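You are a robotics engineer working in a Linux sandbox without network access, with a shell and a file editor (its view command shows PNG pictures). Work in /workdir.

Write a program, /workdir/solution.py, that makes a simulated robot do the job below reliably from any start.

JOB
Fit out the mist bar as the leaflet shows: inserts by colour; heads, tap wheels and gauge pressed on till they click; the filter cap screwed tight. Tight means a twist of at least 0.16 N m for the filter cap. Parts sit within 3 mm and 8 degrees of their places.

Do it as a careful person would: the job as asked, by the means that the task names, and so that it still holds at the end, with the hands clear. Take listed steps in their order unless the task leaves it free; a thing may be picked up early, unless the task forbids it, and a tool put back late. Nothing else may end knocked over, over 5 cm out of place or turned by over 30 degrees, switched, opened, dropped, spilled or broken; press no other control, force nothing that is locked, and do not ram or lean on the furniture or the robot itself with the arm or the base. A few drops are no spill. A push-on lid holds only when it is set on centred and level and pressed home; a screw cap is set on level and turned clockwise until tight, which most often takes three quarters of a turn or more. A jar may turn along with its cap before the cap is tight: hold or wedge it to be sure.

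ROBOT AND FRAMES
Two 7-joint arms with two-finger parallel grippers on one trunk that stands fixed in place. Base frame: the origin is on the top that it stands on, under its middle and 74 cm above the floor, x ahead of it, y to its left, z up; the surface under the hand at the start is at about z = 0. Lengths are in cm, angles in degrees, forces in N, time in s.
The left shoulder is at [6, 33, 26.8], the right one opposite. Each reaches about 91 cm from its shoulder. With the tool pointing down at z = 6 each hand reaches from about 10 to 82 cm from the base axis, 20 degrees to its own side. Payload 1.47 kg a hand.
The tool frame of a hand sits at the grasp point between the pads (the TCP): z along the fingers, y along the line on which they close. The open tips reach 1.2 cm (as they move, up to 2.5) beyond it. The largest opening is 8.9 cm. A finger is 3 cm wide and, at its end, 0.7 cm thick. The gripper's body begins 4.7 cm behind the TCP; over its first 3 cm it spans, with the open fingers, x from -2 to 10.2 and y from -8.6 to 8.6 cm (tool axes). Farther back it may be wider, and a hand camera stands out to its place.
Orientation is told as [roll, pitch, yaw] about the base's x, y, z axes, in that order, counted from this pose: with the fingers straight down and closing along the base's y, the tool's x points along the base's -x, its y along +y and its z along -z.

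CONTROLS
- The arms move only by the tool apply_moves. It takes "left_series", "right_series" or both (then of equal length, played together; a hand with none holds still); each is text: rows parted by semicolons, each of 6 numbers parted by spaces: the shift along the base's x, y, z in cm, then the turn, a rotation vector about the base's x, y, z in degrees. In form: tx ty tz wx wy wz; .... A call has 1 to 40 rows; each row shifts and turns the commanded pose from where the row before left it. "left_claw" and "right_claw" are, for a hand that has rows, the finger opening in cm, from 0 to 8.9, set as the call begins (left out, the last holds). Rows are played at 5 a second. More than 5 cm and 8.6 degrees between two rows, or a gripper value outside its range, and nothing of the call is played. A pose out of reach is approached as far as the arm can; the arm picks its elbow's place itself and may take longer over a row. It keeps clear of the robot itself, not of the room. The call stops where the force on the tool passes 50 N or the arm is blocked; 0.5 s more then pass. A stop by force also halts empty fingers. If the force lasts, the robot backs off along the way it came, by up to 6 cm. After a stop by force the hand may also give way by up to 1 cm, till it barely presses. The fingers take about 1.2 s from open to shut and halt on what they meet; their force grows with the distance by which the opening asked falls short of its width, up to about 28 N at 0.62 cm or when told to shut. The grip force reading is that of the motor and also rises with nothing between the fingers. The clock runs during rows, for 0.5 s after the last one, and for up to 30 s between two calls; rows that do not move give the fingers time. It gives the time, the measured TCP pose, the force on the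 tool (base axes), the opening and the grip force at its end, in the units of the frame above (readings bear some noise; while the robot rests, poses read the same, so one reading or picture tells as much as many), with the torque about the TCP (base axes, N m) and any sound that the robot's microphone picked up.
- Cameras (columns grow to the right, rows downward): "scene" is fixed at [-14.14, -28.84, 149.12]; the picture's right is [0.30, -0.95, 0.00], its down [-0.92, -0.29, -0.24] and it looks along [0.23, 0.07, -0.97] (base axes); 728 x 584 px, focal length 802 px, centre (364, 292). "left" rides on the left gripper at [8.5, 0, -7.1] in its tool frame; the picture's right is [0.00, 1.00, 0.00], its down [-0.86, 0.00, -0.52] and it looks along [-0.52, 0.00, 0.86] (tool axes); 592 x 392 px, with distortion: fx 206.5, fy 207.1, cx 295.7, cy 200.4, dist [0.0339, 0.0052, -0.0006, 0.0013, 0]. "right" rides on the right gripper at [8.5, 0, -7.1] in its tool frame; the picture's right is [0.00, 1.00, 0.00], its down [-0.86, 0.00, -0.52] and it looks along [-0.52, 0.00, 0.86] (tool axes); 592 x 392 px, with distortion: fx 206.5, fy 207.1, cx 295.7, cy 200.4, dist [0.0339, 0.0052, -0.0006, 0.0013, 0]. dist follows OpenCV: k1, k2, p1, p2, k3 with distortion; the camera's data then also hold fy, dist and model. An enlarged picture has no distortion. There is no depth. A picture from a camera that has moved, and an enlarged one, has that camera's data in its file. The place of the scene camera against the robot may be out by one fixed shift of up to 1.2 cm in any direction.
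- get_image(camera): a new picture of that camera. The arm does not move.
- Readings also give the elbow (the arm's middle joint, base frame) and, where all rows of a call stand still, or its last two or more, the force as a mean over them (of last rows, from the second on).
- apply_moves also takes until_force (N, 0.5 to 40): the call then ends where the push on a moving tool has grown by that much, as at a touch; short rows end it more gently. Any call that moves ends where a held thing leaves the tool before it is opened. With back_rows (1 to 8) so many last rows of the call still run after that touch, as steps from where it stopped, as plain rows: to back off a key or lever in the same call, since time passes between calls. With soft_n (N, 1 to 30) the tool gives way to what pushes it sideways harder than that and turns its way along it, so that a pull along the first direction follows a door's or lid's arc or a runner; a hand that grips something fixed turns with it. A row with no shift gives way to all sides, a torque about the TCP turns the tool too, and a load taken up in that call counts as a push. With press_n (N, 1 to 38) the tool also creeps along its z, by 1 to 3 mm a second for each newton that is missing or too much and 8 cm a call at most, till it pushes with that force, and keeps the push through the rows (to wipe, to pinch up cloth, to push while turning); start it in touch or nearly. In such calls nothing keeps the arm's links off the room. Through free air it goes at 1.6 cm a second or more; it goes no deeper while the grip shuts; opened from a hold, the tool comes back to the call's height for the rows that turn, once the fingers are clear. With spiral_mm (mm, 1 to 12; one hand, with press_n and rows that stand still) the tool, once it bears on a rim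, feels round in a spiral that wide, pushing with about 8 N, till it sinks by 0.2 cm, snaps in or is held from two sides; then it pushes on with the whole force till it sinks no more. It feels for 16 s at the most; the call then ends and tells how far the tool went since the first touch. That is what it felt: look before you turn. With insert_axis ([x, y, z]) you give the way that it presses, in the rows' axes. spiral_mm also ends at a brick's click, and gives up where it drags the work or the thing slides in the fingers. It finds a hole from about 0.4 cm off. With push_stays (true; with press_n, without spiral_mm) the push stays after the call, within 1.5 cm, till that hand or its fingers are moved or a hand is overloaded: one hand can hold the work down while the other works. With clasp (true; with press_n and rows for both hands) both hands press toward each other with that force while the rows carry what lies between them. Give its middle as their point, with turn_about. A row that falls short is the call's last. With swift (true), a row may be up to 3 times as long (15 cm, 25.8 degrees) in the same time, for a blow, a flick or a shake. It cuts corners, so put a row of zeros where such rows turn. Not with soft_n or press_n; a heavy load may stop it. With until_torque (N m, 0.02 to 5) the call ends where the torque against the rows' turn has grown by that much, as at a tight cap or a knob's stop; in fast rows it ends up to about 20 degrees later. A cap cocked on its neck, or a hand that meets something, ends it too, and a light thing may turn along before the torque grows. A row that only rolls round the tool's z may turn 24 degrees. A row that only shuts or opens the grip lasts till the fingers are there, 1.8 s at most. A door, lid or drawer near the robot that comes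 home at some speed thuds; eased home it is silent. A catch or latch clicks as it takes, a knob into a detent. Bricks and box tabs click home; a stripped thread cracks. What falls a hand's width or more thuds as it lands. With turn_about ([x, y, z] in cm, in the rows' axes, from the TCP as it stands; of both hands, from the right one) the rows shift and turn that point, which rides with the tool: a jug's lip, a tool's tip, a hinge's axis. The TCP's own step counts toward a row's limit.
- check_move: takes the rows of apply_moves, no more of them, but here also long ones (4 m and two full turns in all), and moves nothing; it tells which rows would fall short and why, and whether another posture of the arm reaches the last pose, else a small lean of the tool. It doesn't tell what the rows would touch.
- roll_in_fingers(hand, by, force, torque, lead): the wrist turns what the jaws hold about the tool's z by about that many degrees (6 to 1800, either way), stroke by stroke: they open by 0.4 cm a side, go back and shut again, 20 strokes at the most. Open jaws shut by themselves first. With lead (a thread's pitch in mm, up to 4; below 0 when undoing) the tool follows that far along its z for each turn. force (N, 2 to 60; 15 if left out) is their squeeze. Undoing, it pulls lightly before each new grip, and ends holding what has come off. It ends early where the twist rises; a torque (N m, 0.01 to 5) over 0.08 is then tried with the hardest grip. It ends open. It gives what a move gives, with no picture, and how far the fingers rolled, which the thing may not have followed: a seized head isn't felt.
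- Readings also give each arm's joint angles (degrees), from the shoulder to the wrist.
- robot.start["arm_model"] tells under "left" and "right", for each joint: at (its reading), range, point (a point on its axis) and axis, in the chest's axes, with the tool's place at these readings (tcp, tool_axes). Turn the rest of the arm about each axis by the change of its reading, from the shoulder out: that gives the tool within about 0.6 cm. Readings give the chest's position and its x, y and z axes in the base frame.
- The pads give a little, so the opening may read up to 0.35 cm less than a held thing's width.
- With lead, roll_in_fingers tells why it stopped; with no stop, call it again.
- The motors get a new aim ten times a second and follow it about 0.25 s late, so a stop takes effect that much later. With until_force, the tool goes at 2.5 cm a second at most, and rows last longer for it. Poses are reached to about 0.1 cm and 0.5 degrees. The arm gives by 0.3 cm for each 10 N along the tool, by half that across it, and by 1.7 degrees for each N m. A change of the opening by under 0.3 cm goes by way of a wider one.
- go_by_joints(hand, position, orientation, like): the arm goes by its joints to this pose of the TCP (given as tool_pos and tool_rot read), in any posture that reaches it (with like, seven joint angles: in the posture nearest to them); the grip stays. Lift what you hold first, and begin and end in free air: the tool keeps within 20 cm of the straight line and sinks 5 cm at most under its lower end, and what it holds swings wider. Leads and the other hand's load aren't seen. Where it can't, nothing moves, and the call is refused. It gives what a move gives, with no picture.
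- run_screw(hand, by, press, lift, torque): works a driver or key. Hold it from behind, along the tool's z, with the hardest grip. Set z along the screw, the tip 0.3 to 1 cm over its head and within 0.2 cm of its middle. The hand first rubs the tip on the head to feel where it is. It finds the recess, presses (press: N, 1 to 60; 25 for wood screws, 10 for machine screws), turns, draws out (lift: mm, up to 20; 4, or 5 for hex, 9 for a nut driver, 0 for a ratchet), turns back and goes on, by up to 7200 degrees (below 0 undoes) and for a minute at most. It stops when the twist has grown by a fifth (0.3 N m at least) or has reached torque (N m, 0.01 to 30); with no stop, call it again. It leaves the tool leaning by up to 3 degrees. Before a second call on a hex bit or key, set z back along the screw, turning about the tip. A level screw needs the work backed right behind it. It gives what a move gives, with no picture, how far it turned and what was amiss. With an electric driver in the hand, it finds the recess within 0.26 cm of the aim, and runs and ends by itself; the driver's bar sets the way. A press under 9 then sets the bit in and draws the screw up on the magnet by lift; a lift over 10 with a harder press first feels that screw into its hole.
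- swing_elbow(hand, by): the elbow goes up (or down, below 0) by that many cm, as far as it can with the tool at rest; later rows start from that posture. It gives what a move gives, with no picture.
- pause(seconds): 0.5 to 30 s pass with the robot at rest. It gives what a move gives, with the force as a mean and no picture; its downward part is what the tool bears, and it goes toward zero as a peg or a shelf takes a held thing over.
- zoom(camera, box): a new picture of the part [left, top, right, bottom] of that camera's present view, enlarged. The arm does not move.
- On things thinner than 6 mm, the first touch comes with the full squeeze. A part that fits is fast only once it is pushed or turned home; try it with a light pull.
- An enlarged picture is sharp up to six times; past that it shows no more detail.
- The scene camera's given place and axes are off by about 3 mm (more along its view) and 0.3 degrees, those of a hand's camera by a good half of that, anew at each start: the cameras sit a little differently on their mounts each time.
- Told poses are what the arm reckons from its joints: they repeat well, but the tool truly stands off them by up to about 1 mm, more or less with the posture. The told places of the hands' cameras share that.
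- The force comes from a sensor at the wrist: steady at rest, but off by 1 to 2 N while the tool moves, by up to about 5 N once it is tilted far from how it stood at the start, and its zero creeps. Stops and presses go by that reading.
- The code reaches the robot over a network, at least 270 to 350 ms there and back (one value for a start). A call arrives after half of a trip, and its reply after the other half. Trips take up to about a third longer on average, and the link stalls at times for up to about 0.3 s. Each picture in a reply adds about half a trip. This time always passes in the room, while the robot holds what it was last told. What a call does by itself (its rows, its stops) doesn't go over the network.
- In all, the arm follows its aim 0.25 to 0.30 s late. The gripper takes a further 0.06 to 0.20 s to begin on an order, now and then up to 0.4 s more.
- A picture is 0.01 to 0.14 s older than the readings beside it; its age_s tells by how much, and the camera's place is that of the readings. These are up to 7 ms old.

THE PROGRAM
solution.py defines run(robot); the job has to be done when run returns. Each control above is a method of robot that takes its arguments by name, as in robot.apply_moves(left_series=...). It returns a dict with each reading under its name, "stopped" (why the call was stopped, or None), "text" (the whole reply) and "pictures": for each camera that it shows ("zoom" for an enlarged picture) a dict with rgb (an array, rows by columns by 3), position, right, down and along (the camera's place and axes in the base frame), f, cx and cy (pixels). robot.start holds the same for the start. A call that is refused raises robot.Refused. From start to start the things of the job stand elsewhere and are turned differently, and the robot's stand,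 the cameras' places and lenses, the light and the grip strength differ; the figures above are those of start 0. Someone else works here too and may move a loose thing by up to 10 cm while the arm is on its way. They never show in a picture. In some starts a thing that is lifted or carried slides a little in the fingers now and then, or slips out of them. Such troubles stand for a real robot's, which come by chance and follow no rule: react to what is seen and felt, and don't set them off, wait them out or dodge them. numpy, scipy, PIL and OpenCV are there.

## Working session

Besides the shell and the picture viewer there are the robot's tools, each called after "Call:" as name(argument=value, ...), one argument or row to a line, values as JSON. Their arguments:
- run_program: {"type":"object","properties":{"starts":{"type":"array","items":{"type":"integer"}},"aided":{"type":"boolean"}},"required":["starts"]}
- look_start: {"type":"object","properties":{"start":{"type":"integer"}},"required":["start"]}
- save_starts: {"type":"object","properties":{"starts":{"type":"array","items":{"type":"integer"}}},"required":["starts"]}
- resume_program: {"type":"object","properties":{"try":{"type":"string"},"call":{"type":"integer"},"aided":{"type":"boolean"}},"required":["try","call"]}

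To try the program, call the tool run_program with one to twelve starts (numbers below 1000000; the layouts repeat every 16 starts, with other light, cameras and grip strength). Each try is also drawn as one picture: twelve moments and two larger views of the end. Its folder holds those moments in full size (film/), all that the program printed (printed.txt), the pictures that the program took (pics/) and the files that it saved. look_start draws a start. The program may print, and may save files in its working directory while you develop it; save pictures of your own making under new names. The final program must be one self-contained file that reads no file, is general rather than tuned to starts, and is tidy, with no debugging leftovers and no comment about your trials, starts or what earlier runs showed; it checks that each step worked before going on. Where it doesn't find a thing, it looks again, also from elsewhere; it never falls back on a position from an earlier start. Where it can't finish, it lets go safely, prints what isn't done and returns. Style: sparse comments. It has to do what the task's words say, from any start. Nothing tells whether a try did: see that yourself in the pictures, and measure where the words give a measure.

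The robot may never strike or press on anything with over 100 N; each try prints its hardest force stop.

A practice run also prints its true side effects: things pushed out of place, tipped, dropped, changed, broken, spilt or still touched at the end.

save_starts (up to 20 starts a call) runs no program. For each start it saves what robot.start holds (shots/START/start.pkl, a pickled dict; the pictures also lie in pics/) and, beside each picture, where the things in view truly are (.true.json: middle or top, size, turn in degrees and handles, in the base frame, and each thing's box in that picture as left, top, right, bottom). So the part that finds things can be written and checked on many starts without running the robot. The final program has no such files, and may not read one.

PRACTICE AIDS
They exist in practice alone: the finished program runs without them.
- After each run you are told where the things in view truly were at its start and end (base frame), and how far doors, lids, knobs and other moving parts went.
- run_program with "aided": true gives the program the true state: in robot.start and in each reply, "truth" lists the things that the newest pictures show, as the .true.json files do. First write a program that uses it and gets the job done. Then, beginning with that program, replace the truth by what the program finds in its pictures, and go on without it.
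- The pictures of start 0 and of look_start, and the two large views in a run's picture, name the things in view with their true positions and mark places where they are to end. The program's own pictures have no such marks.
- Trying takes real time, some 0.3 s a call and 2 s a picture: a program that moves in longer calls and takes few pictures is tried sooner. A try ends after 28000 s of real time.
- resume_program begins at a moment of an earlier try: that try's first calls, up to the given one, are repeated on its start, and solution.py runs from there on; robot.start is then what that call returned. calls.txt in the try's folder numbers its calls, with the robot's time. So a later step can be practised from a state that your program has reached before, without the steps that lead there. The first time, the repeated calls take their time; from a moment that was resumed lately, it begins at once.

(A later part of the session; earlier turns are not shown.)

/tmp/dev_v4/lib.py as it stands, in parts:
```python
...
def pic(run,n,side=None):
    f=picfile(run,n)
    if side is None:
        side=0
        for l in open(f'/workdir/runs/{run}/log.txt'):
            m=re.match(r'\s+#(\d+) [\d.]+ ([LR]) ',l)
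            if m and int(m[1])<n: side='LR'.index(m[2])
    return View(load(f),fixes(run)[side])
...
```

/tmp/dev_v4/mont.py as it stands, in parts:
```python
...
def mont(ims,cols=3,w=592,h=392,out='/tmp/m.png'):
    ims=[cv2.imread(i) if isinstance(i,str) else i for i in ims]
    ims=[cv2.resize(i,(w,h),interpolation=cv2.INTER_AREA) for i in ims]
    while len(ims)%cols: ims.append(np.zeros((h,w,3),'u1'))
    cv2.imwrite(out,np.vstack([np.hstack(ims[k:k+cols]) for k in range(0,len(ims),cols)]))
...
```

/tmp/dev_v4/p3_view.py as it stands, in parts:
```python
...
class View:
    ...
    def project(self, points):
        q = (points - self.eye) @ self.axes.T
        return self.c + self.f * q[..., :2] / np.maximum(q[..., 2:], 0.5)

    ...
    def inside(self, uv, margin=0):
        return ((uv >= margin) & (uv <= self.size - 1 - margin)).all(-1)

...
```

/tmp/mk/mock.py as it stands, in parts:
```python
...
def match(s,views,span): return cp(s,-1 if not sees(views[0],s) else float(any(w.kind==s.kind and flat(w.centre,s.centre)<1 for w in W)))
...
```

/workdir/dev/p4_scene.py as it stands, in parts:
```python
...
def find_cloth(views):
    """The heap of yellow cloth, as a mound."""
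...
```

```bash
cd /workdir; sed -n 1,280p dev/p7_job.py
```

```text
# ---------------------------------------------------------------- the job

TIME_LIMIT = 2400  # s
TRAVEL_FLOOR = 6.5  # above any loose part
CAP_TWIST, CAP_PITCH_MM, CAP_SEAT = 0.24, 2, 4.6


@dataclass(eq=False)
class Slot:
    kind: str
    x: float
    y: float
    mouth: float  # height at which the part begins to go on
    seat: float = BAR_TOP

    @property
    def clicks(self):
        return self.kind in ("wheel", "head", "gauge")

    def shares_place(self, other):
        return (self.x, self.y) == (other.x, other.y)


def slots(bar):
    """The places in the leaflet's order."""
    row = [(k - 2) * PITCH for k in range(5)]
    return ([Slot("wheel", STEM_ROW, y, STEM_TOP) for y in row]
            + [Slot(colour, 0, y, SOCKET_TOP) for colour, y in zip(bar.colours, row)]
            + [Slot("head", 0, y, SOCKET_TOP) for y in row]
            + [Slot("gauge", *GAUGE_STEM, STEM_TOP), Slot("screen", *NECK, NECK_TOP),
               Slot("cap", *NECK, NECK_TOP, CAP_SEAT)])


class Bench:
    """What stands on the table, and how the arms move and look among it."""

    def __init__(self, robot):
        self.arms = [Arm(robot, name) for name in ("left", "right")]
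        self.stands = [pillar(arm.base, r, height) for arm in self.arms for r, height in ((6.5, 1), (5, 24))]
        self.stands.append(pillar(np.array([-2.0, 0, 0]), 5, 40))
        self.bar, self.furniture, self.loose, self.filled, self.overview = None, [], [], [], []

    @property
    def fitted(self):
        return [standing(slot.kind, self.bar.at(slot.x, slot.y, slot.seat)) for slot in self.filled]

    @property
    def fixtures(self):
        return self.stands + self.furniture + self.fitted + (self.bar.blocks() if self.bar else [])

    def obstacles(self, *without):
        return self.fixtures + [part for part in self.loose if part not in without]

    def nearest_arm(self, point):
        return min(self.arms, key=lambda arm: flat(point, arm.base))

    def routes(self, arm, goal, gap):
        """Lists of waypoints over everything on the way, the lowest first."""
        start, obstacles = arm.pose, self.obstacles()

        def room(pose, floor=TRAVEL_FLOOR):
            return arm.clearance(pose, gap, obstacles, arm.held, floor)

        def above(pose, height, aside):
            away = (pose[:3] - self.nearest_arm(pose).base) * [1, 1, 0]
            shift = aside * unit(away) * (np.linalg.norm(away) < 26)
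            return np.r_[pose[:2] + shift[:2], max(pose[2], height), pose[3:]]

        for height, radius, aside in itertools.product((11, 13.5, 16, 20, 26, 34), (0, 40, 27), (0, 6)):
            ends = [above(pose, height, aside) for pose in (start, goal)]
            slants = [(low, high) for low, high in zip((start, goal), ends) if flat(low, high) > 0]
            turns = [np.r_[(arm.base + radius * heading(arm.azimuth(p)))[:2], p[2:4], 0] for p in ends if radius]
            stops = ends[:1] + turns + ends[1:]
            steps = [ends[0]]
            for stop in stops[1:]:
                steps += arm.path(steps[-1], stop, 3, 12)
            if ((slants or not aside) and all(map(arm.within_reach, steps[4:-1]))
                    and all(arm.lowest(p, gap) > TRAVEL_FLOOR + 0.8 for p in ends)
                    and all(room(p, -9) > min(room(low, -9), 0.2) - 0.1
                            for low, high in slants for p in np.linspace(low, high, 12))
                    and all(room(p) > 0.8 for p in steps[2:-1])):
                stops = [start] + stops + [goal]
                yield [b for a, b in zip(stops, stops[1:]) if np.abs(a - b).max() > 0.01] or [goal]

    def move(self, arm, goal, gap=None, then=()):
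        """Goes to the goal by a route from which the arm can go on to `then`; false where there is none."""
        for stops in itertools.islice(self.routes(arm, goal, max(arm.gap, gap or 0)), 4):
            if arm.reaches(*stops, *then):
                arm.parked = False
                arm.go(*stops, gap=gap)
                return True
        return False

    def park(self, arm):
        if not arm.parked:
            arm.parked = self.move(arm, np.r_[arm.base + [24, 21 * arm.side, 32], 135 * arm.side, 0])
            if arm.parked and arm.tangled:
                arm.untangle()

    def travel(self, arm, goal, gap=None, then=()):
        """Moves one arm, with the other out of its way; false where it cannot get there."""
        self.park(next(other for other in self.arms if other is not arm))
        if arm.tangled:
            if arm.held and self.move(arm, goal, gap, then):
                return True
            self.park(arm)
        return self.move(arm, goal, gap, then)

    def look(self, arm, point, yaw, tilt=0, distance=22, zoom=2.2):
        """A picture of the point from the free viewpoint that is nearest to the one asked for."""
        options = itertools.product(range(-180, 180, 15), {tilt, 0, 20, -15, -25}, (0, 5, 12))
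        obstacles, refused = self.obstacles(), []
        for turn, lean, farther in sorted(options, key=lambda o: abs(o[0]) + 2 * abs(o[1] - tilt) + 6 * o[2]):
            pose = arm.viewpoint(point, yaw + turn, lean, distance + farther)
            if (len(refused) < 6 and all(np.abs(pose - other).sum() > 25 for other in refused) and arm.within_reach(pose)
                    and arm.clearance(pose, arm.gap, obstacles, floor=TRAVEL_FLOOR) > 1.2):
                if self.travel(arm, pose):
                    view = arm.picture(point, zoom)
                    view.fixtures = self.fixtures
                    return view
                refused.append(pose)
        raise Stuck("there is no free viewpoint")

    def wide_looks(self, arm, requests):
        """Pictures for those of the (point, yaw, tilt, distance) that can be taken."""
        views = []
        for request in requests:
            with suppress(Stuck):
                views.append(self.look(arm, *request, zoom=1.8))
        return views

    def survey(self):
        """Finds everything on the table, and calibrates both hand cameras on the bar."""
        for arm in self.arms:
            arm.play(arm.rows([np.r_[arm.position[:2], 36, arm.pose[3:]]], 4, 8))
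        for x in (35, 46, 26):
            views = {arm: self.wide_looks(arm, [(np.array([x, arm.side * y, 0]), 90 * arm.side, 7, 46)
                                                for y in (59, 42, 25, 8)]) for arm in self.arms}
            self.overview = sum(views.values(), [])
            bar = find_bar(self.overview)
            if bar:
                break
        else:
            raise Stuck("the bar was not found")
        self.bar, self.furniture = bar, find_leaflet(self.overview, bar) + find_cloth(self.overview)
        for arm in reversed(self.arms):
            views[arm] += self.wide_looks(arm, [(bar.at(-1, 0, BAR_TOP), bar.yaw + arm.side * yaw, *rest)
                                                for yaw, *rest in ((90, -25, 17), (180, 0, 24), (270, -25, 17))])
            for view in views[arm]:
                view.fix = arm.fix
            for reach in (0.6, 0.6, 1.0, 0.6):
                self.bar, share = fit_bar(self.bar, views[arm], 1.0, reach, fix=arm.fix)
                if share > 0.75:
                    break
        for view in self.overview:
            view.fixtures = self.fixtures
        self.loose = find_parts(self.overview)

    def update(self, view):
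        """Brings the list of loose parts in line with a new picture; returns the parts that it shows."""
        found = find_parts([view])
        self.loose = [part for part in self.loose
                      if view.masked[view.pixels(view.project(part.centre))] or not -1 < match(part, [view], 0.45).score < 0.1]
        for part in found:
            if part.score > 0.45 and not any(flat(part.centre, known.centre) < 1.5 for known in self.loose):
                self.loose.append(part)
        return found

    def glance(self, point, turn=0):
        arm = self.nearest_arm(point)
        for view in self.wide_looks(arm, [(point * [1, 1, 0], (90 + turn) * arm.side, 7, 32)]):
            self.update(view)

    def search(self, kind, last):
        """Looks over the table, from where the part was last and then from another side, until one shows."""
        grid = [np.array([x, y, 0.0]) for x in (14, 34, 54) for y in self.bar.origin[1] + np.arange(-54, 60, 16)]
        for turn, point in itertools.product((0, 120), [last] + sorted(grid, key=lambda point: flat(point, last))):
            self.glance(point, turn)
            if any(part.kind == kind for part in self.loose):
                return
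        raise Missing(f"no {named(kind)} is to be found")

    def examine(self, arm, part, yaw, thorough):
        """Measures a loose part from close by, and from two sides unless it plainly stands."""
        views = [self.look(arm, part.centre, yaw)]
        found = [p for p in self.update(views[0]) if p.kind == part.kind and flat(p.centre, part.centre) < 1.5]
        self.loose = [p for p in self.loose if p is not part and p not in found]
        solid = locate((found + [part])[0], views)
        if not found and (solid.score < 0.7 or flat(solid.centre, part.centre) > 0.7):
            raise Lost(part.kind, part.centre)
        self.loose.append(solid)
        if thorough or solid.lean > 8 or solid.score < 0.6:
            views += [self.look(arm, solid.centre, bearing(solid.axis) + side, -30, 24, 3) for side in (0, 180)]
            solid = locate(solid, views)
        if solid.shape.bore:
            low, high = (hollowness(solid, views, height) for height in (0, solid.shape.height))
            if (0.2 if high is None else high) > (0.2 if low is None else low):
                solid = locate(solid.flipped(), views)
        self.loose[-1] = solid
        return solid, views


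class Job(Bench):
    def __init__(self, robot):
        super().__init__(robot)
        self.failed, self.last_seen = [], {}

    def fitting_yaw(self, arm):
        return self.bar.yaw + 90 * arm.side

    def serves(self, arm, slot):
        return arm.within_reach(np.r_[self.bar.at(slot.x, slot.y, 13), self.fitting_yaw(arm), 0])

    def direct(self, grasp, slot):
        return grasp.final_tilt == 0 and not grasp.lying and self.serves(grasp.arm, slot)

    def failures(self, part):
        return sum(flat(grasp.pose, part.centre) < 3 for grasp in self.failed)

    def ranked_grasps(self, part, slot):
        def merit(grasp):
            arm = grasp.arm
            fitting = np.r_[self.bar.at(slot.x, slot.y), self.fitting_yaw(arm), 0]
            tried = sum(ramp(grasp.unlike(other), 30, 0) for other in self.failed if flat(grasp.pose, other.pose) < 3)
            return (grasp.merit + 1.5 * self.direct(grasp, slot) - 1.5 * tried
                    - 0.002 * abs(arm.twist(grasp.pose) - arm.twist(fitting)))

        return sorted(grasps(part, self.arms, self.obstacles(part)), key=merit, reverse=True)

    def in_the_way(self, part):
        """The loose parts that stand where a hand would best be to take this one."""
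        best = sorted(grasps(part, self.arms, self.fixtures), key=lambda grasp: -grasp.merit)[:6]
        return [other for grasp in best for other in self.loose
                if other is not part and grasp.arm.clearance(grasp.pose, grasp.gap, [other]) < min(grasp.room, 0.2)]

    def choose(self, slot):
        """The part to take next with its grasps: one for the slot, or else one that hinders it."""
        target = self.bar.at(slot.x, slot.y)
        if all(part.kind != slot.kind for part in self.loose):
            self.search(slot.kind, self.last_seen.get(slot.kind, target))
        parts = sorted((p for p in self.loose if p.kind == slot.kind), key=lambda p: (
            0.02 * flat(p.centre, target) + 2 * (p.lean > 8) + 4 * (p.score < 0.45) + 0.7 * self.failures(p)))
        hindering = [other for other in self.in_the_way(parts[0]) if self.failures(other) < 4]
        for part in hindering + parts if self.failures(parts[0]) >= 4 else parts + hindering:
            options = self.ranked_grasps(part, slot)
            if options:
                return part, options
        return parts[0], []

    def hover(self, part, slot):
        """Brings a hand over the part, ready for the best grasp that it can reach; returns that grasp."""
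        refused = []
        for grasp in self.ranked_grasps(part, slot):
            if len(refused) < 8 and all(grasp.unlike(other) >= 25 for other in refused):
                self.failed.append(grasp)
                height = max(grasp.pose[2], part.centre[2] + part.depth + 4)
                if self.travel(grasp.arm, np.r_[grasp.pose[:2], height, grasp.pose[3:]], grasp.gap, [grasp.pose]):
                    return grasp
                refused.append(grasp)
        raise Stuck(f"there is no way to grip the {named(part.kind)}")

    def handy(self, part, slot):
        """Whether a part that rests so is easy to take further."""
        return any(grasp.room > 0.6 and grasp.arm.stretch(grasp.pose) > CRAMPED + 1
                   and (self.direct(grasp, slot) if part.lean < 10 else not grasp.lying)
                   for grasp in grasps(part, self.arms, self.obstacles()))

    def resting_places(self, arm, tilt, slot):
        """Poses that set the held part on a level, free spot from where it can go on to the slot."""
        start, held, obstacles = arm.pose, arm.held, self.obstacles()
        points = np.array([(x, y, 0.0) for x in np.arange(16, 50, 1.5) for y in np.arange(-56, 56, 1.5)])
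        free = np.min([thing.distance(points + UP * 0.5) for thing in obstacles], axis=0) - held.shape.radius
        away = np.array([np.linalg.norm(points - a.base, axis=1) for a in self.arms])
        served = away[[self.serves(a, slot) for a in self.arms]].min(0, initial=np.inf) < 61
        carry = np.linalg.norm(points[:, :2] - start[:2], axis=1)
        keep = served & (away.min(0) > 24.5) & (free > 3) & (carry >= (0 if held.kind == slot.kind else 15))
        cost = (carry[keep] / 30 - np.minimum(free[keep], 6) / 3
                + 8 * np.maximum(roughness(self.overview, points[keep]), 0.2))
```

```bash
cd /workdir; sed -n 281,530p dev/p7_job.py; cat dev/dbg.py dev/build.sh
```

```text
        gap = 2 * held.shape.radius + 1.4
        offered = []
        for point in points[keep][np.argsort(cost)[:200]]:
            for twist in sorted(range(30, 360, 30), key=lambda twist: abs(twist - arm.twist(start))):
                pose = pose_for(held, point, arm.azimuth(point) + twist, tilt)
                if (all(flat(pose, other) > 6 or abs(turned(pose[3] - other[3])) > 75 for other in offered)
                        and arm.within_reach(pose) and arm.clearance(pose, gap, obstacles) > 1.0
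                        and self.handy(held.moved(attitude(*pose[3:]), pose[:3]), slot)):
                    offered.append(pose)
                    yield pose

    def rake(self, arm, part):
        """One finger has landed on a board's edge: draws the part away from that side."""
        pose, across, unloaded = arm.pose, arm.rotation[:, 1], arm.reading("moment")
        arm.play([np.r_[0, 0, -0.3, 0, 0, 0]] + [np.zeros(6)] * 3)
        away = -across * np.sign(np.cross(UP, arm.reading("moment") - unloaded) @ across)
        arm.play([np.r_[0, 0, 0.4, 0, 0, 0]])
        goal = pose + np.r_[(arm.gap / 2 + 1.4) * away + 0.1 * UP, 0, 0]
        if arm.clearance(goal, arm.gap, self.obstacles(part)) > 0:
            arm.feel(goal, force=5)
            part.centre = part.centre + (arm.position - pose[:3]) * [1, 1, 0] - 0.8 * away

    def pick(self, part, slot, views):
        """Hovers over the part, checks its place once more, and grips it; returns the grasp."""
        grasp = self.hover(part, slot)
        arm = grasp.arm
        view = arm.picture(part.centre, 2.2)
        self.loose.remove(part)
        part = locate(part, views + [view])
        if fit_solid(part, [view], [0.2, 0.2, 0.001, 0.01, 0.01, 0.01], 0.2).score < 0.3:
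            raise Lost(part.kind, part.centre)
        self.loose.append(part)
        options = [g for g in grasps(part, [arm], self.obstacles(part)) if g.unlike(grasp) < 15]
        if not options:
            raise Stuck(f"the {named(part.kind)} does not rest as it seemed to")
        grasp = min(options, key=grasp.unlike)
        if abs(arm.gap - grasp.gap) > 0.3:
            arm.grip(grasp.gap)
        touched = arm.feel(np.r_[grasp.pose[:2], arm.position[2] - 0.3, grasp.pose[3:]], grasp.pose, force=4)
        short = np.linalg.norm(arm.position - grasp.pose[:3])
        if short > min(0.65, part.shape.radius / 2):
            if touched and part.lean > 60 and short < LEVELS[1]:
                self.rake(arm, part)
            raise Stuck(f"the fingers did not get down around the {named(part.kind)}")
        if touched:
            arm.play([np.r_[0, 0, 0.08, 0, 0, 0]])
        arm.grip(0)
        self.loose.remove(part)
        arm.held = Solid(part.kind, (part.centre - arm.position) @ arm.rotation * [1, 0, 1], grasp.held.axis)
        if not arm.holding():
            arm.held = None
            arm.grip(grasp.gap)
            raise Lost(part.kind, part.centre)
        self.failed.pop()
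        return grasp

    def measure_held(self, arm, view):
        if not arm.holding():
            raise Stuck(f"the {named(arm.held.kind)} left the fingers")
        axes = arm.rotation
        arm.held = in_fingers(arm.carried(), view, axes).moved(axes.T, -arm.position @ axes)

    def release(self, arm, extra):
        arm.held = None
        arm.play([np.zeros(6)] * 5, arm.gap + extra)

    def set_down(self, arm, tilt, slot):
        for pose in itertools.islice(self.resting_places(arm, tilt, slot), 10):
            if self.travel(arm, pose + [0, 0, LEVELS[1] + 1.2, 0, 0], then=[pose]):
                break
        else:
            raise Stuck("there is no free spot to set a part down")
        point = arm.carried().centre * [1, 1, 0]
        self.measure_held(arm, arm.picture(arm.carried().centre, 2.5))
        tilt = float(np.clip(level_tilt(arm.held, pose[4]), LOWEST_TILT - 3, HIGHEST_TILT + 3))
        pose = pose_for(arm.held, point, pose[3], tilt)
        arm.feel(pose + [0, 0, LEVELS[1] + 0.7, 0, 0], pose - [0, 0, 0.4, 0, 0], force=2.5, stride=0.2)
        self.loose.append(arm.carried())
        self.loose[-1].score = 1.0
        self.release(arm, 1.4)

    def align(self, arm, slot, height):
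        """Measures the held part and the bar in one picture; returns the pose with its foot on the slot at z = 0."""
        yaw = self.fitting_yaw(arm)
        pose = pose_for(arm.held, self.bar.at(slot.x, slot.y), yaw, level_tilt(arm.held, 0))
        if not self.travel(arm, pose + [0, 0, height, 0, 0], then=[pose + [0, 0, slot.seat, 0, 0]]):
            raise Stuck(f"the {arm.name} arm has no way to the bar")
        view, hiding = arm.picture(arm.carried().at(0), 1.9), self.fitted + [arm.carried()]
        bar, share = fit_bar(self.bar, [view], 1.0, 0.5, hiding, view.fix)
        if share < 0.6 and slot.kind != "cap":
            bar, share = fit_bar(bar, [view], 1.0, 0.5, hiding, view.fix)
        if share < 0.15 and slot.kind != "cap":  # the cap hides most of the marks
            raise Lost("bar", bar.origin)
        if share < 0.4:
            bar, view.fix = self.bar, arm.fix
        self.measure_held(arm, view)
        tilt = level_tilt(arm.held, 0)
        if abs(tilt) > (3 if slot.kind == "cap" else 12):
            raise Stuck(f"the {named(slot.kind)} has turned in the fingers")
        return pose_for(arm.held, bar.at(slot.x, slot.y), yaw, tilt)

    def enter(self, arm, slot):
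        """Brings the held part past the slot's mouth; returns the pose with its foot at z = 0."""
        top = max([slot.mouth] + [s.seat + SHAPES[s.kind].height for s in self.filled if s.shares_place(slot)])
        inside = slot.mouth - (0.15 if slot.kind == "cap" else 0.55)
        for aside in (0, 0, 0.15, -0.15):
            pose = self.align(arm, slot, top + 2)
            pose[:3] += aside * heading(pose[3])
            if not arm.feel(pose + [0, 0, top + 0.6, 0, 0], force=6):
                arm.feel(pose + [0, 0, inside - 0.3, 0, 0], force=7 if slot.clicks else 3.5, stride=0.3)
            if inside < arm.position[2] - pose[2] < top + 0.35 and slot.kind != "cap" and arm.holding():
                arm.play([np.zeros(6)] * 3, press_n=12 if slot.clicks else 5, spiral_mm=4)
            if not arm.holding():
                raise Stuck(f"the {named(slot.kind)} left the fingers")
            if arm.position[2] - pose[2] < inside:
                return np.r_[arm.position[:2], pose[2:]]
        raise Stuck(f"the {named(slot.kind)} does not go on")

    def press(self, arm, slot, force):
        """Presses on the part's top with the closed fingertips; returns how far it stands above its seat."""
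        pose = np.r_[arm.position[:2], slot.seat + SHAPES[slot.kind].height + tip_reach(0), arm.pose[3], 0]
        arm.go(pose + [0, 0, 2.2, 0, 0])
        arm.grip(0)
        arm.feel(pose - [0, 0, 0.9, 0, 0], force=force, stride=0.25)
        return arm.position[2] - pose[2]

    def screw(self, arm, slot):
        """Rolls the cap on until the twist is reached; true if it is then down on its seat."""
        grip = np.r_[arm.position[:2], CAP_SEAT + 1.2 + tip_reach(arm.gap), arm.pose[3], 0]
        arm.held = None
        for _ in range(4):
            arm.call("roll_in_fingers", hand=arm.name, by=1440, force=30, torque=CAP_TWIST, lead=CAP_PITCH_MM)
            if "torque asked" in arm.state["text"]:
                return abs(self.press(arm, slot, 4)) < 0.25
            arm.grip(7)
            arm.feel(np.r_[grip[:3], arm.pose[3], 0], force=5)
        return False

    def retake(self, arm, slot, rise):
        """Grips a part again that stands proud on its slot."""
        shape = SHAPES[slot.kind]
        reach = tip_reach(2 * shape.radius) + shape.tips
        arm.play([np.r_[0, 0, 0.4, 0, 0, 0]] + [np.zeros(6)] * 4, 2 * shape.radius + 1.0)
        arm.feel(np.r_[arm.position[:2], slot.seat + rise + reach, arm.pose[3], 0], force=4)
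        arm.grip(0)
        arm.held = Solid(slot.kind, UP * (reach - shape.height / 2), -UP)

    def fit(self, arm, slot):
        """Puts the held part on; returns whether it is home."""
        arm.heard.clear()
        pose = self.enter(arm, slot)
        if slot.kind == "cap":
            return self.screw(arm, slot)
        deeper, force, leeway = (0.75, 17, 0.6) if slot.clicks else (0.3, 3.5, 0.35)
        if not (slot.clicks and arm.heard_click()):
            arm.feel(pose + [0, 0, slot.seat - deeper, 0, 0], force=force, stride=0.25)
        if slot.clicks:
            if not arm.heard_click() and arm.carried().at(0)[2] > slot.seat + leeway:
                arm.play([np.zeros(6)] * 3, press_n=14, spiral_mm=3)
            if arm.heard_click():
                self.release(arm, 0.9)
                return True
            self.measure_held(arm, arm.picture(arm.carried().at(0), 1.9))
        if arm.carried().at(0)[2] < slot.seat + leeway:
            self.release(arm, 0.9)
            rise = self.press(arm, slot, 26 if slot.clicks else 3)
            if rise < -0.4:
                raise Lost(slot.kind, arm.position)
            if slot.clicks and arm.heard_click() or rise < (0.1 if slot.clicks else 0.3):
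                return True
            self.retake(arm, slot, rise)
        raise Stuck(f"the {named(slot.kind)} does not go down to its seat")

    def attempt(self, slot):
        """Takes a part one step toward the slot; returns whether it is home, or None while it is still loose."""
        part, options = self.choose(slot)
        arm = options[0].arm if options else self.nearest_arm(part.centre)
        part, views = self.examine(arm, part, options[0].pose[3] if options else 90 * arm.side, self.failures(part) > 0)
        grasp = self.pick(part, slot, views)
        if part.kind == slot.kind and self.direct(grasp, slot):
            return self.fit(grasp.arm, slot)
        return self.set_down(grasp.arm, grasp.final_tilt, slot)

    def empty_hands(self, slot):
        for arm in self.arms:
            if arm.holding():
                self.set_down(arm, level_tilt(arm.held, arm.pose[4]), slot)
            elif arm.held:
                kind, arm.held = arm.held.kind, None
                raise Lost(kind, arm.position)

    def fill(self, slot):
        """Keeps at the slot, taking up each mishap; returns whether its part is home."""
        strays = []
        for _ in range(10):
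            if max(arm.state["clock"] for arm in self.arms) > TIME_LIMIT:
                break
            try:
                self.empty_hands(slot)
                while strays:
                    stray = strays.pop()
                    if stray.kind == "bar":
                        self.survey()
                    else:
                        self.glance(stray.place)
                home = self.attempt(slot)
                if home is not None:
                    self.filled.append(slot)
                    return home
            except Stuck as trouble:
                print(trouble)
                if isinstance(trouble, Missing):
                    break
                if isinstance(trouble, Lost):
                    strays.append(trouble)
                    self.last_seen[trouble.kind] = trouble.place
        return False

    def withdraw(self, slot):
        """Puts down whatever is still held, and takes both hands away."""
        with suppress(Stuck):
            self.empty_hands(slot)
        for arm in self.arms:
            with suppress(Stuck):
                if arm.held:
                    arm.feel(arm.pose * [1, 1, 0, 1, 1], force=2.5)
                    self.release(arm, 1.4)
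                self.park(arm)


def run(robot):
    job = Job(robot)
    try:
        job.survey()
    except Stuck as trouble:
        print(f"Nothing is done: {trouble}")
        return
    places, done = slots(job.bar), []
    for slot in 2 * places:
        beneath = [other for other in places[:places.index(slot)] if other.shares_place(slot)]
        if slot not in job.filled and all(other in done for other in beneath) and job.fill(slot):
            done.append(slot)
    job.withdraw(places[-1])
    for slot in places:
        if slot not in done:
            print(f"Not done: the {named(slot.kind)} {slot.y + 2 * PITCH:.1f} cm along the bar from the first socket")


import builtins, traceback, time as _t
_log = open('log.txt', 'w')
def _f(v):
    if isinstance(v, Solid): return f"<{v.kind} {_f(v.centre)} l{v.lean:.1f} h{bearing(v.axis):.0f} s{v.score:.2f}>"
    if isinstance(v, Bar): return f"<bar {_f(v.origin[:2])} {v.yaw:.2f}>"
    if isinstance(v, Grasp): return f"<{v.arm.name} {_f(v.pose)} gap{v.gap:.1f} fin{v.final_tilt} e{v.edge} room{v.room:.2f} held{_f(v.held.centre)}>"
    if isinstance(v, Slot): return f"<{v.kind} y{v.y:.1f}>"
    if isinstance(v, Arm): return v.name[0].upper()
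    if isinstance(v, (View, Job)): return ''
    if isinstance(v, (np.ndarray, list, tuple)): return '[' + ' '.join(_f(x) for x in v) + ']'
    if isinstance(v, (float, np.floating)): return f"{v:.2f}"
    return str(v)
def _w(*a): builtins.print(*a, file=_log, flush=True)
def print(*a): _w('!!', *a); builtins.print(*a)
def _trace(owner, name, after=None):
    f = getattr(owner, name) if owner else globals()[name]
    def g(*a, **k):
        r = f(*a, **k)
        _w(name, *(after(r, *a) if after else [_f(x) for x in a] + ['->', _f(r)]))
        return r
    setattr(owner, name, g) if owner else globals().__setitem__(name, g)
_n = [0]; _call = Arm.call; _pic = Arm.picture; _reach = Arm.reaches
def _c(s, control, **k):
    r = _call(s, control, **k); _n[0] += 1; st = s.state
    ex = [l[:110] for l in st['text'].split('\n') if l and not l.startswith(('left_', 'right_', 'left j', 'right j', 'chest', 'clock'))]
    _w(f"  #{_n[0]} {st['clock']} {_f(s)} {_f(s.pose)} F{st[s.name+'_ft_force']} g{s.gap:.2f} j{[round(j) for j in st[s.name+'_joint angles'][:5]]}", {a: b for a, b in k.items() if 'series' not in a and a != 'swift'} or '', ex or '')
    return r
def _p(s, *a):
    _n[0] += 1; _w(f"  #{_n[0]} pic"); return _pic(s, *a)
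def _r(s, *a):
    _n[0] += 1; ck = s.robot.check_move; T = []
    class P:
        def check_move(self, **k): T.append(ck(**k)); return T[-1]
    rb, s.robot = s.robot, P()
    try: r = _reach(s, *a)
    finally: s.robot = rb
    if not r: _w(f"  #{_n[0]} check {_f(s)} {_f(a)}", T[0]['text'][20:170])
    return r
Arm.call = _c; Arm.picture = _p; Arm.reaches = _r
_trace(Job, 'survey', lambda r, j: [_f(j.bar), _f(j.loose), _f([a.fix * [1, 1, 1, 57, 57, 57] for a in j.arms])])
for _k in ('examine', 'pick', 'fit', 'press', 'search', 'rake', 'retake', 'glance'): _trace(Job, _k)
_trace(None, 'locate', lambda r, g, v: [_f(g), len(v), '->', _f(r)])
_trace(None, 'in_fingers', lambda r, g, *a: [_f(g), '->', _f(r)])
_trace(Job, 'measure_held', lambda r, j, a, v: [_f(a.held), f'tilt {level_tilt(a.held, 0):.1f}'])
_trace(None, 'fit_bar', lambda r, *a: [_f(r), _f(a[1][0].fix * [1, 1, 1, 57, 57, 57])])
_trace(None, 'hollowness', lambda r, *a: [_f(r)])
_run = run
def run(robot):
    try: _run(robot)
    except Exception: _w(traceback.format_exc()); raise
cd /workdir/dev; cat p[1-8]_*.py > ../solution.py; [ "$1" = final ] || cat dbg.py >> ../solution.py; cd /tmp; python3 -c "exec(open('/workdir/solution.py').read())"
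```

```bash
cd /tmp/mk; for i in $(seq 3 50); do [ -s r$i.txt ] && { echo "r$i: $(tail -1 r$i.txt | cut -c1-150) | $(grep -c 'Not done' r$i.txt) notdone $(grep -c NEAR r$i.txt) near"; }; done
```

```text
r3: layout 3: fitted 18 calls 453 pics 93 clock 662 cpu 71 | 0 notdone 0 near
r4: layout 4: fitted 18 calls 406 pics 80 clock 590 cpu 67 | 0 notdone 0 near
r5: layout 5: fitted 18 calls 490 pics 95 clock 695 cpu 70 | 0 notdone 0 near
r6: layout 6: fitted 18 calls 449 pics 93 clock 662 cpu 72 | 0 notdone 0 near
r7: layout 7: fitted 18 calls 440 pics 90 clock 637 cpu 78 | 0 notdone 0 near
r8: layout 8: fitted 18 calls 404 pics 82 clock 587 cpu 80 | 0 notdone 0 near
r9: layout 9: fitted 18 calls 459 pics 95 clock 690 cpu 225 | 0 notdone 0 near
r10: layout 10: fitted 18 calls 412 pics 82 clock 608 cpu 231 | 0 notdone 0 near
r11: layout 11: fitted 18 calls 401 pics 81 clock 592 cpu 89 | 0 notdone 0 near
r12: layout 12: fitted 18 calls 424 pics 86 clock 612 cpu 126 | 0 notdone 0 near
r13: layout 13: fitted 18 calls 506 pics 108 clock 746 cpu 110 | 0 notdone 0 near
r14: layout 14: fitted 18 calls 415 pics 83 clock 602 cpu 107 | 0 notdone 0 near
r15: layout 15: fitted 18 calls 442 pics 90 clock 656 cpu 137 | 0 notdone 0 near
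r16: layout 0: fitted 18 calls 488 pics 102 clock 707 cpu 117 | 0 notdone 0 near
r17: layout 1: fitted 18 calls 425 pics 85 clock 624 cpu 124 | 0 notdone 0 near
r18: layout 2: fitted 18 calls 421 pics 85 clock 612 cpu 121 | 0 notdone 0 near
r19: layout 3: fitted 18 calls 415 pics 83 clock 612 cpu 127 | 0 notdone 0 near
r20: layout 4: fitted 18 calls 440 pics 90 clock 644 cpu 151 | 0 notdone 0 near
r21: layout 5: fitted 18 calls 460 pics 94 clock 680 cpu 141 | 0 notdone 0 near
r22: layout 6: fitted 18 calls 423 pics 87 clock 615 cpu 161 | 0 notdone 0 near
r23: layout 7: fitted 18 calls 440 pics 90 clock 646 cpu 227 | 0 notdone 0 near
r24: layout 8: fitted 18 calls 441 pics 89 clock 639 cpu 198 | 0 notdone 0 near
r25: layout 9: fitted 18 calls 455 pics 95 clock 665 cpu 160 | 0 notdone 0 near
r26: layout 10: fitted 18 calls 447 pics 91 clock 650 cpu 174 | 0 notdone 0 near
r27: layout 11: fitted 18 calls 408 pics 82 clock 599 cpu 126 | 0 notdone 0 near
r28: layout 12: fitted 18 calls 457 pics 93 clock 672 cpu 103 | 0 notdone 1 near
r29: layout 13: fitted 18 calls 425 pics 85 clock 627 cpu 94 | 0 notdone 6 near
r30: layout 14: fitted 18 calls 402 pics 80 clock 586 cpu 83 | 0 notdone 0 near
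r31: layout 15: fitted 18 calls 372 pics 74 clock 556 cpu 69 | 0 notdone 0 near
r32: layout 0: fitted 18 calls 408 pics 82 clock 604 cpu 79 | 0 notdone 0 near
r33: layout 1: fitted 18 calls 406 pics 80 clock 600 cpu 72 | 0 notdone 1 near
r34: layout 2: fitted 18 calls 403 pics 79 clock 598 cpu 86 | 0 notdone 0 near
r35: layout 3: fitted 18 calls 436 pics 90 clock 647 cpu 82 | 0 notdone 0 near
r36: layout 4: fitted 18 calls 393 pics 77 clock 576 cpu 60 | 0 notdone 0 near
r37: layout 5: fitted 18 calls 402 pics 80 clock 583 cpu 63 | 0 notdone 0 near
r38: layout 6: fitted 18 calls 475 pics 99 clock 692 cpu 72 | 0 notdone 0 near
r39: layout 7: fitted 18 calls 437 pics 90 clock 639 cpu 74 | 0 notdone 0 near
r40: layout 8: fitted 18 calls 417 pics 85 clock 615 cpu 75 | 0 notdone 0 near
r41: layout 9: fitted 18 calls 445 pics 89 clock 654 cpu 78 | 0 notdone 1 near
r42: layout 10: fitted 18 calls 434 pics 88 clock 628 cpu 79 | 0 notdone 0 near
r43: layout 11: fitted 18 calls 408 pics 82 clock 600 cpu 70 | 0 notdone 0 near
r44: layout 12: fitted 18 calls 450 pics 93 clock 654 cpu 68 | 0 notdone 0 near
```

```bash
cd /workdir; grep -n '!!' runs/021_start58/log.txt | head -5; grep -n 'blue' runs/021_start58/log.txt | cut -c1-230 | head -40
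```

```text
231:!! the blue insert does not rest as it seemed to
241:!! there is no way to grip the blue insert
251:!! there is no way to grip the blue insert
261:!! there is no way to grip the blue insert
271:!! there is no way to grip the blue insert
38:survey <bar [37.77 -9.27] 0.73> [<yellow [26.47 -21.30 1.65] l0.5 h44 s0.93> <wheel [26.87 10.70 0.87] l0.1 h35 s0.90> <gauge [30.77 31.76 2.08] l0.6 h-83 s0.90> <wheel [31.45 25.06 1.63] l0.2 h-31 s0.90> <red [24.93 -40.51 2.4
177:locate <blue [27.04 -27.57 2.01] l0.4 h-95 s0.78> 1 -> <blue [27.06 -27.52 2.40] l0.0 h-76 s0.93>
178:examine  R <blue [27.06 -27.51 2.50] l0.1 h155 s0.71> 254.60 False -> [<blue [27.06 -27.52 2.40] l0.0 h-76 s0.93> []]
181:locate <blue [27.06 -27.52 2.40] l0.0 h-76 s0.93> 2 -> <blue [27.06 -27.51 2.40] l0.0 h-95 s0.97>
184:pick  <blue [27.06 -27.52 2.40] l0.0 h-76 s0.93> <blue y-4.4> [] -> <right [27.06 -27.51 5.37 254.60 0.00] gap2.8 fin0 e0 room2.13 held[0.00 0.00 2.97]>
188:in_fingers <blue [37.76 -13.68 8.05] l0.1 h46 s0.00> -> <blue [37.85 -13.71 8.05] l0.1 h43 s0.91>
189:measure_held <blue [-0.03 0.09 2.93] l180.0 h114 s0.91> tilt -0.0
198:press  R <blue y-4.4> 3 -> -0.01
199:fit  R <blue y-4.4> -> True
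226:locate <blue [23.94 -49.39 1.66] l0.1 h143 s0.77> 1 -> <blue [23.93 -49.28 2.40] l0.0 h95 s0.94>
227:examine  R <blue [23.95 -49.39 1.59] l0.1 h-139 s0.71> -90 False -> [<blue [23.93 -49.28 2.40] l0.0 h95 s0.94> []]
230:locate <blue [23.93 -49.28 2.40] l0.0 h95 s0.94> 2 -> <blue [23.93 -49.41 1.50] l0.0 h-105 s0.90>
231:!! the blue insert does not rest as it seemed to
234:locate <blue [23.94 -49.40 1.64] l0.0 h140 s0.75> 1 -> <blue [23.94 -49.42 1.50] l0.0 h-76 s0.91>
239:locate <blue [23.94 -49.42 1.50] l0.0 h-76 s0.91> 3 -> <blue [23.95 -49.44 1.50] l0.0 h-93 s0.97>
240:examine  R <blue [23.93 -49.41 1.50] l0.0 h-105 s0.90> -90 True -> [<blue [23.95 -49.44 1.50] l0.0 h-93 s0.97> [  ]]
241:!! there is no way to grip the blue insert
244:locate <blue [23.93 -49.40 1.66] l0.1 h47 s0.77> 1 -> <blue [23.94 -49.43 1.50] l0.0 h-44 s0.88>
249:locate <blue [23.94 -49.43 1.50] l0.0 h-44 s0.88> 3 -> <blue [23.95 -49.45 1.50] l0.0 h-131 s0.97>
250:examine  R <blue [23.95 -49.44 1.50] l0.0 h-93 s0.97> -90 True -> [<blue [23.95 -49.45 1.50] l0.0 h-131 s0.97> [  ]]
251:!! there is no way to grip the blue insert
254:locate <blue [23.94 -49.40 1.63] l0.0 h101 s0.78> 1 -> <blue [23.94 -49.42 1.50] l0.0 h-87 s0.91>
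259:locate <blue [23.94 -49.42 1.50] l0.0 h-87 s0.91> 3 -> <blue [23.94 -49.44 1.50] l0.0 h-61 s0.95>
260:examine  R <blue [23.95 -49.45 1.50] l0.0 h-131 s0.97> -90 True -> [<blue [23.94 -49.44 1.50] l0.0 h-61 s0.95> [  ]]
261:!! there is no way to grip the blue insert
264:locate <blue [23.93 -49.40 1.66] l0.1 h66 s0.77> 1 -> <blue [23.93 -49.29 2.40] l0.0 h92 s0.91>
269:locate <blue [23.93 -49.29 2.40] l0.0 h92 s0.91> 3 -> <blue [23.95 -49.44 1.50] l0.0 h-136 s0.96>
270:examine  R <blue [23.94 -49.44 1.50] l0.0 h-61 s0.95> -90 True -> [<blue [23.95 -49.44 1.50] l0.0 h-136 s0.96> [  ]]
271:!! there is no way to grip the blue insert
274:locate <blue [23.94 -49.39 1.67] l0.1 h140 s0.75> 1 -> <blue [23.94 -49.29 2.40] l0.0 h95 s0.89>
279:locate <blue [23.94 -49.29 2.40] l0.0 h95 s0.89> 3 -> <blue [23.95 -49.44 1.50] l0.0 h175 s0.95>
280:examine  R <blue [23.95 -49.44 1.50] l0.0 h-136 s0.96> -90 True -> [<blue [23.95 -49.44 1.50] l0.0 h175 s0.95> [  ]]
281:!! there is no way to grip the blue insert
284:locate <blue [23.93 -49.40 1.66] l0.0 h111 s0.77> 1 -> <blue [23.93 -49.29 2.40] l0.0 h98 s0.91>
289:locate <blue [23.93 -49.29 2.40] l0.0 h98 s0.91> 3 -> <blue [23.95 -49.44 1.50] l0.0 h159 s0.97>
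290:examine  R <blue [23.95 -49.44 1.50] l0.0 h175 s0.95> -90 True -> [<blue [23.95 -49.44 1.50] l0.0 h159 s0.97> [  ]]
291:!! there is no way to grip the blue insert
294:locate <blue [23.94 -49.40 1.66] l0.1 h106 s0.77> 1 -> <blue [23.94 -49.29 2.40] l0.0 h95 s0.91>
299:locate <blue [23.94 -49.29 2.40] l0.0 h95 s0.91> 3 -> <blue [23.95 -49.44 1.50] l0.0 h148 s0.95>
300:examine  R <blue [23.95 -49.44 1.50] l0.0 h159 s0.97> -90 True -> [<blue [23.95 -49.44 1.50] l0.0 h148 s0.95> [  ]]
```

```bash
cd /workdir; sed -n 220,242p runs/021_start58/log.txt | cut -c1-200; ls runs/021_start58; ls runs/021_start58/pics | head -80 | tr '\n' ' '; cat dev/show.py dev/lib.py
```

```text
  #182 314.2 R [37.98 -9.05 10.66 270.30 0.10] F[0.0, 0.3, 0.1] g0.00 j[33, -2, 4, 142, 0] {'right_claw': 0.0} ['head pan, tilt: [-5.5, 64.5]']
  #183 317.3 R [38.03 -9.00 8.45 270.30 0.10] F[0.0, 0.2, 0.9] g0.00 j[33, 1, 4, 142, 0] {'until_force': 3} ['head pan, tilt: [-5.5, 64.5]', 'stopped in row 12 (right hand): the force on the tool chan
press  R <yellow y0.0> 3 -> 0.01
fit  R <yellow y0.0> -> True
  #185 321.7 R [23.82 -54.88 16.23 270.30 -0.10] F[0.0, 0.3, 0.1] g0.00 j[-13, -42, -37, 157, -27]  ['head pan, tilt: [-5.5, 64.5]']
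  #186 pic
locate <blue [23.94 -49.39 1.66] l0.1 h143 s0.77> 1 -> <blue [23.93 -49.28 2.40] l0.0 h95 s0.94>
examine  R <blue [23.95 -49.39 1.59] l0.1 h-139 s0.71> -90 False -> [<blue [23.93 -49.28 2.40] l0.0 h95 s0.94> []]
  #188 325.2 R [23.77 -48.80 8.01 287.53 19.70] F[-0.1, 0.2, 0.5] g1.68 j[5, -26, -56, 158, -15] {'right_claw': 1.7000088342122177} ['head pan, tilt: [-5.5, 64.5]']
  #189 pic
locate <blue [23.93 -49.28 2.40] l0.0 h95 s0.94> 2 -> <blue [23.93 -49.41 1.50] l0.0 h-105 s0.90>
!! the blue insert does not rest as it seemed to
  #191 329.2 R [23.93 -54.91 16.23 270.00 0.10] F[0.0, 0.3, 0.0] g1.68 j[-13, -42, -37, 157, -27]  ['head pan, tilt: [-5.5, 64.5]']
  #192 pic
locate <blue [23.94 -49.40 1.64] l0.0 h140 s0.75> 1 -> <blue [23.94 -49.42 1.50] l0.0 h-76 s0.91>
  #194 331.8 R [24.92 -45.71 18.52 254.40 -29.90] F[-0.1, 0.0, 0.1] g1.68 j[-11, -51, 6, 167, -27]  ['head pan, tilt: [-5.5, 64.5]']
  #195 pic
  #197 335.5 R [24.97 -53.12 18.67 103.75 -30.00] F[-0.2, 0.2, 0.5] g1.68 j[-46, -11, -9, 135, 9]  ['head pan, tilt: [-5.5, 64.5]']
  #198 pic
locate <blue [23.94 -49.42 1.50] l0.0 h-76 s0.91> 3 -> <blue [23.95 -49.44 1.50] l0.0 h-93 s0.97>
examine  R <blue [23.93 -49.41 1.50] l0.0 h-105 s0.90> -90 True -> [<blue [23.95 -49.44 1.50] l0.0 h-93 s0.97> [  ]]
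!! there is no way to grip the blue insert
  #200 340.8 R [23.92 -54.97 16.29 270.40 0.20] F[0.1, 0.3, 0.1] g1.68 j[-19, -39, -32, 158, -22]  ['head pan, tilt: [-5.5, 64.5]']
calls.txt
film
film.png
log.txt
pics
printed.txt
solution.py
000_left.json 000_left.png 000_right.json 000_right.png 000_scene.json 000_scene.png 008_zoom.json 008_zoom.png 012_zoom.json 012_zoom.png 015_zoom.json 015_zoom.png 018_zoom.json 018_zoom.png 025_zoom.json 025_zoom.png 028_zoom.json 028_zoom.png 032_zoom.json 032_zoom.png 035_zoom.json 035_zoom.png 039_zoom.json 039_zoom.png 042_zoom.json 042_zoom.png 046_zoom.json 046_zoom.png 052_zoom.json 052_zoom.png 055_zoom.json 055_zoom.png 059_zoom.json 059_zoom.png 063_zoom.json 063_zoom.png 067_zoom.json 067_zoom.png 074_zoom.json 074_zoom.png 083_zoom.json 083_zoom.png 087_zoom.json 087_zoom.png 093_zoom.json 093_zoom.png 102_zoom.json 102_zoom.png 106_zoom.json 106_zoom.png 112_zoom.json 112_zoom.png 120_zoom.json 120_zoom.png 124_zoom.json 124_zoom.png 131_zoom.json 131_zoom.png 139_zoom.json 139_zoom.png 142_zoom.json 142_zoom.png 148_zoom.json 148_zoom.png 158_zoom.json 158_zoom.png 162_zoom.json 162_zoom.png 167_zoom.json 167_zoom.png 179_zoom.json 179_zoom.png 182_zoom.json 182_zoom.png 188_zoom.json 188_zoom.png 200_zoom.json 200_zoom.png 203_zoom.json 203_zoom.png from lib import *
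import sys
mont([picfile(sys.argv[1],int(n)) for n in sys.argv[2:]],3 if len(sys.argv)>4 else 2,520,344)
import glob,json,os
exec(''.join(open(f).read() for f in sorted(glob.glob('/workdir/dev/p[1-8]_*.py'))))
from util import load
from mont import mont
from truth import truth
def views(run,fix=None): return [View(load(f),fix) for f in sorted(glob.glob(f'/workdir/runs/{run}/pics/*zoom.png'))]
import re
def picfile(run,n):
    ns=[int(m[1]) for l in open(f'/workdir/runs/{run}/log.txt') for m in [re.match(r'\s+#(\d+) pic',l)] if m]
    return sorted(glob.glob(f'/workdir/runs/{run}/pics/*zoom.png'),key=lambda f:int(os.path.basename(f).split('_')[0]))[ns.index(n)]
def fixes(run):
    l=[l for l in open(f'/workdir/runs/{run}/log.txt') if l.startswith('survey')][0]
    return [np.array(x.split(),float)/[1,1,1,57,57,57] for x in re.search(r'\[\[(.*?)\] \[(.*?)\]\]\s*$',l).groups()]
def pic(run,n,side=None):
    f=picfile(run,n)
    if side is None:
        side=0
        for l in open(f'/workdir/runs/{run}/log.txt'):
            m=re.match(r'\s+#(\d+) [\d.]+ ([LR]) ',l)
            if m and int(m[1])<n: side='LR'.index(m[2])
    return View(load(f),fixes(run)[side])
def draw(view,solids,up=1):
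    im=cv2.resize(view.rgb[...,::-1].clip(0,255).astype('u1'),None,fx=up,fy=up,interpolation=cv2.INTER_CUBIC)
    for s,c in zip(solids,[(0,0,255),(0,255,0),(255,0,255),(255,255,0)]*9):
        for u,v in (view.project(s.edges(view.eye)[0] if isinstance(s,Solid) else s.edges()[0])+.5)*up: cv2.circle(im,(int(u),int(v)),1,c,-1) if up>1 else cv2.circle(im,(int(u),int(v)),0,c,-1)
    return im
```

```bash
cd /workdir/dev; cat > t_cl.py <<'E'
from lib import *
import sys
run=sys.argv[1]
ns=[int(m[1]) for l in open(f'/workdir/runs/{run}/log.txt') for m in [re.match(r'\s+#(\d+) pic',l)] if m][:8]
vs=[pic(run,n) for n in ns]
for v in vs: v.fix=np.zeros(6)
b=find_cloth(vs)
ims=[]
for v in vs+[pic(run,int(n)) for n in sys.argv[2:]]:
    if b and not v.inside(v.project(b[0].centre*[1,1,0]),-150): continue
    im=v.rgb[...,::-1].clip(0,255).astype('u1').copy()
    if b:
        c=b[0].corners; n=len(c)//3
        for k,col in ((0,(0,0,255)),(1,(0,255,0)),(2,(255,0,0))):
            p=c[k*n:(k+1)*n].copy()
            if k==0: p[:,2]=0
            cv2.polylines(im,[v.project(p).round().astype(np.int32)],True,col,1)
    ims.append(im)
mont(ims,3,592,392)
E
python3 t_cl.py 021_start58 186 195 198; cat mont.py
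```

```text
import cv2, numpy as np, sys
def mont(ims,cols=3,w=592,h=392,out='/tmp/m.png'):
    ims=[cv2.imread(i) if isinstance(i,str) else i for i in ims]
    ims=[cv2.resize(i,(w,h),interpolation=cv2.INTER_AREA) for i in ims]
    while len(ims)%cols: ims.append(np.zeros((h,w,3),'u1'))
    cv2.imwrite(out,np.vstack([np.hstack(ims[k:k+cols]) for k in range(0,len(ims),cols)]))
if __name__=='__main__': mont(sys.argv[3:],int(sys.argv[1]),int(sys.argv[2]),int(int(sys.argv[2])*392/592))
```

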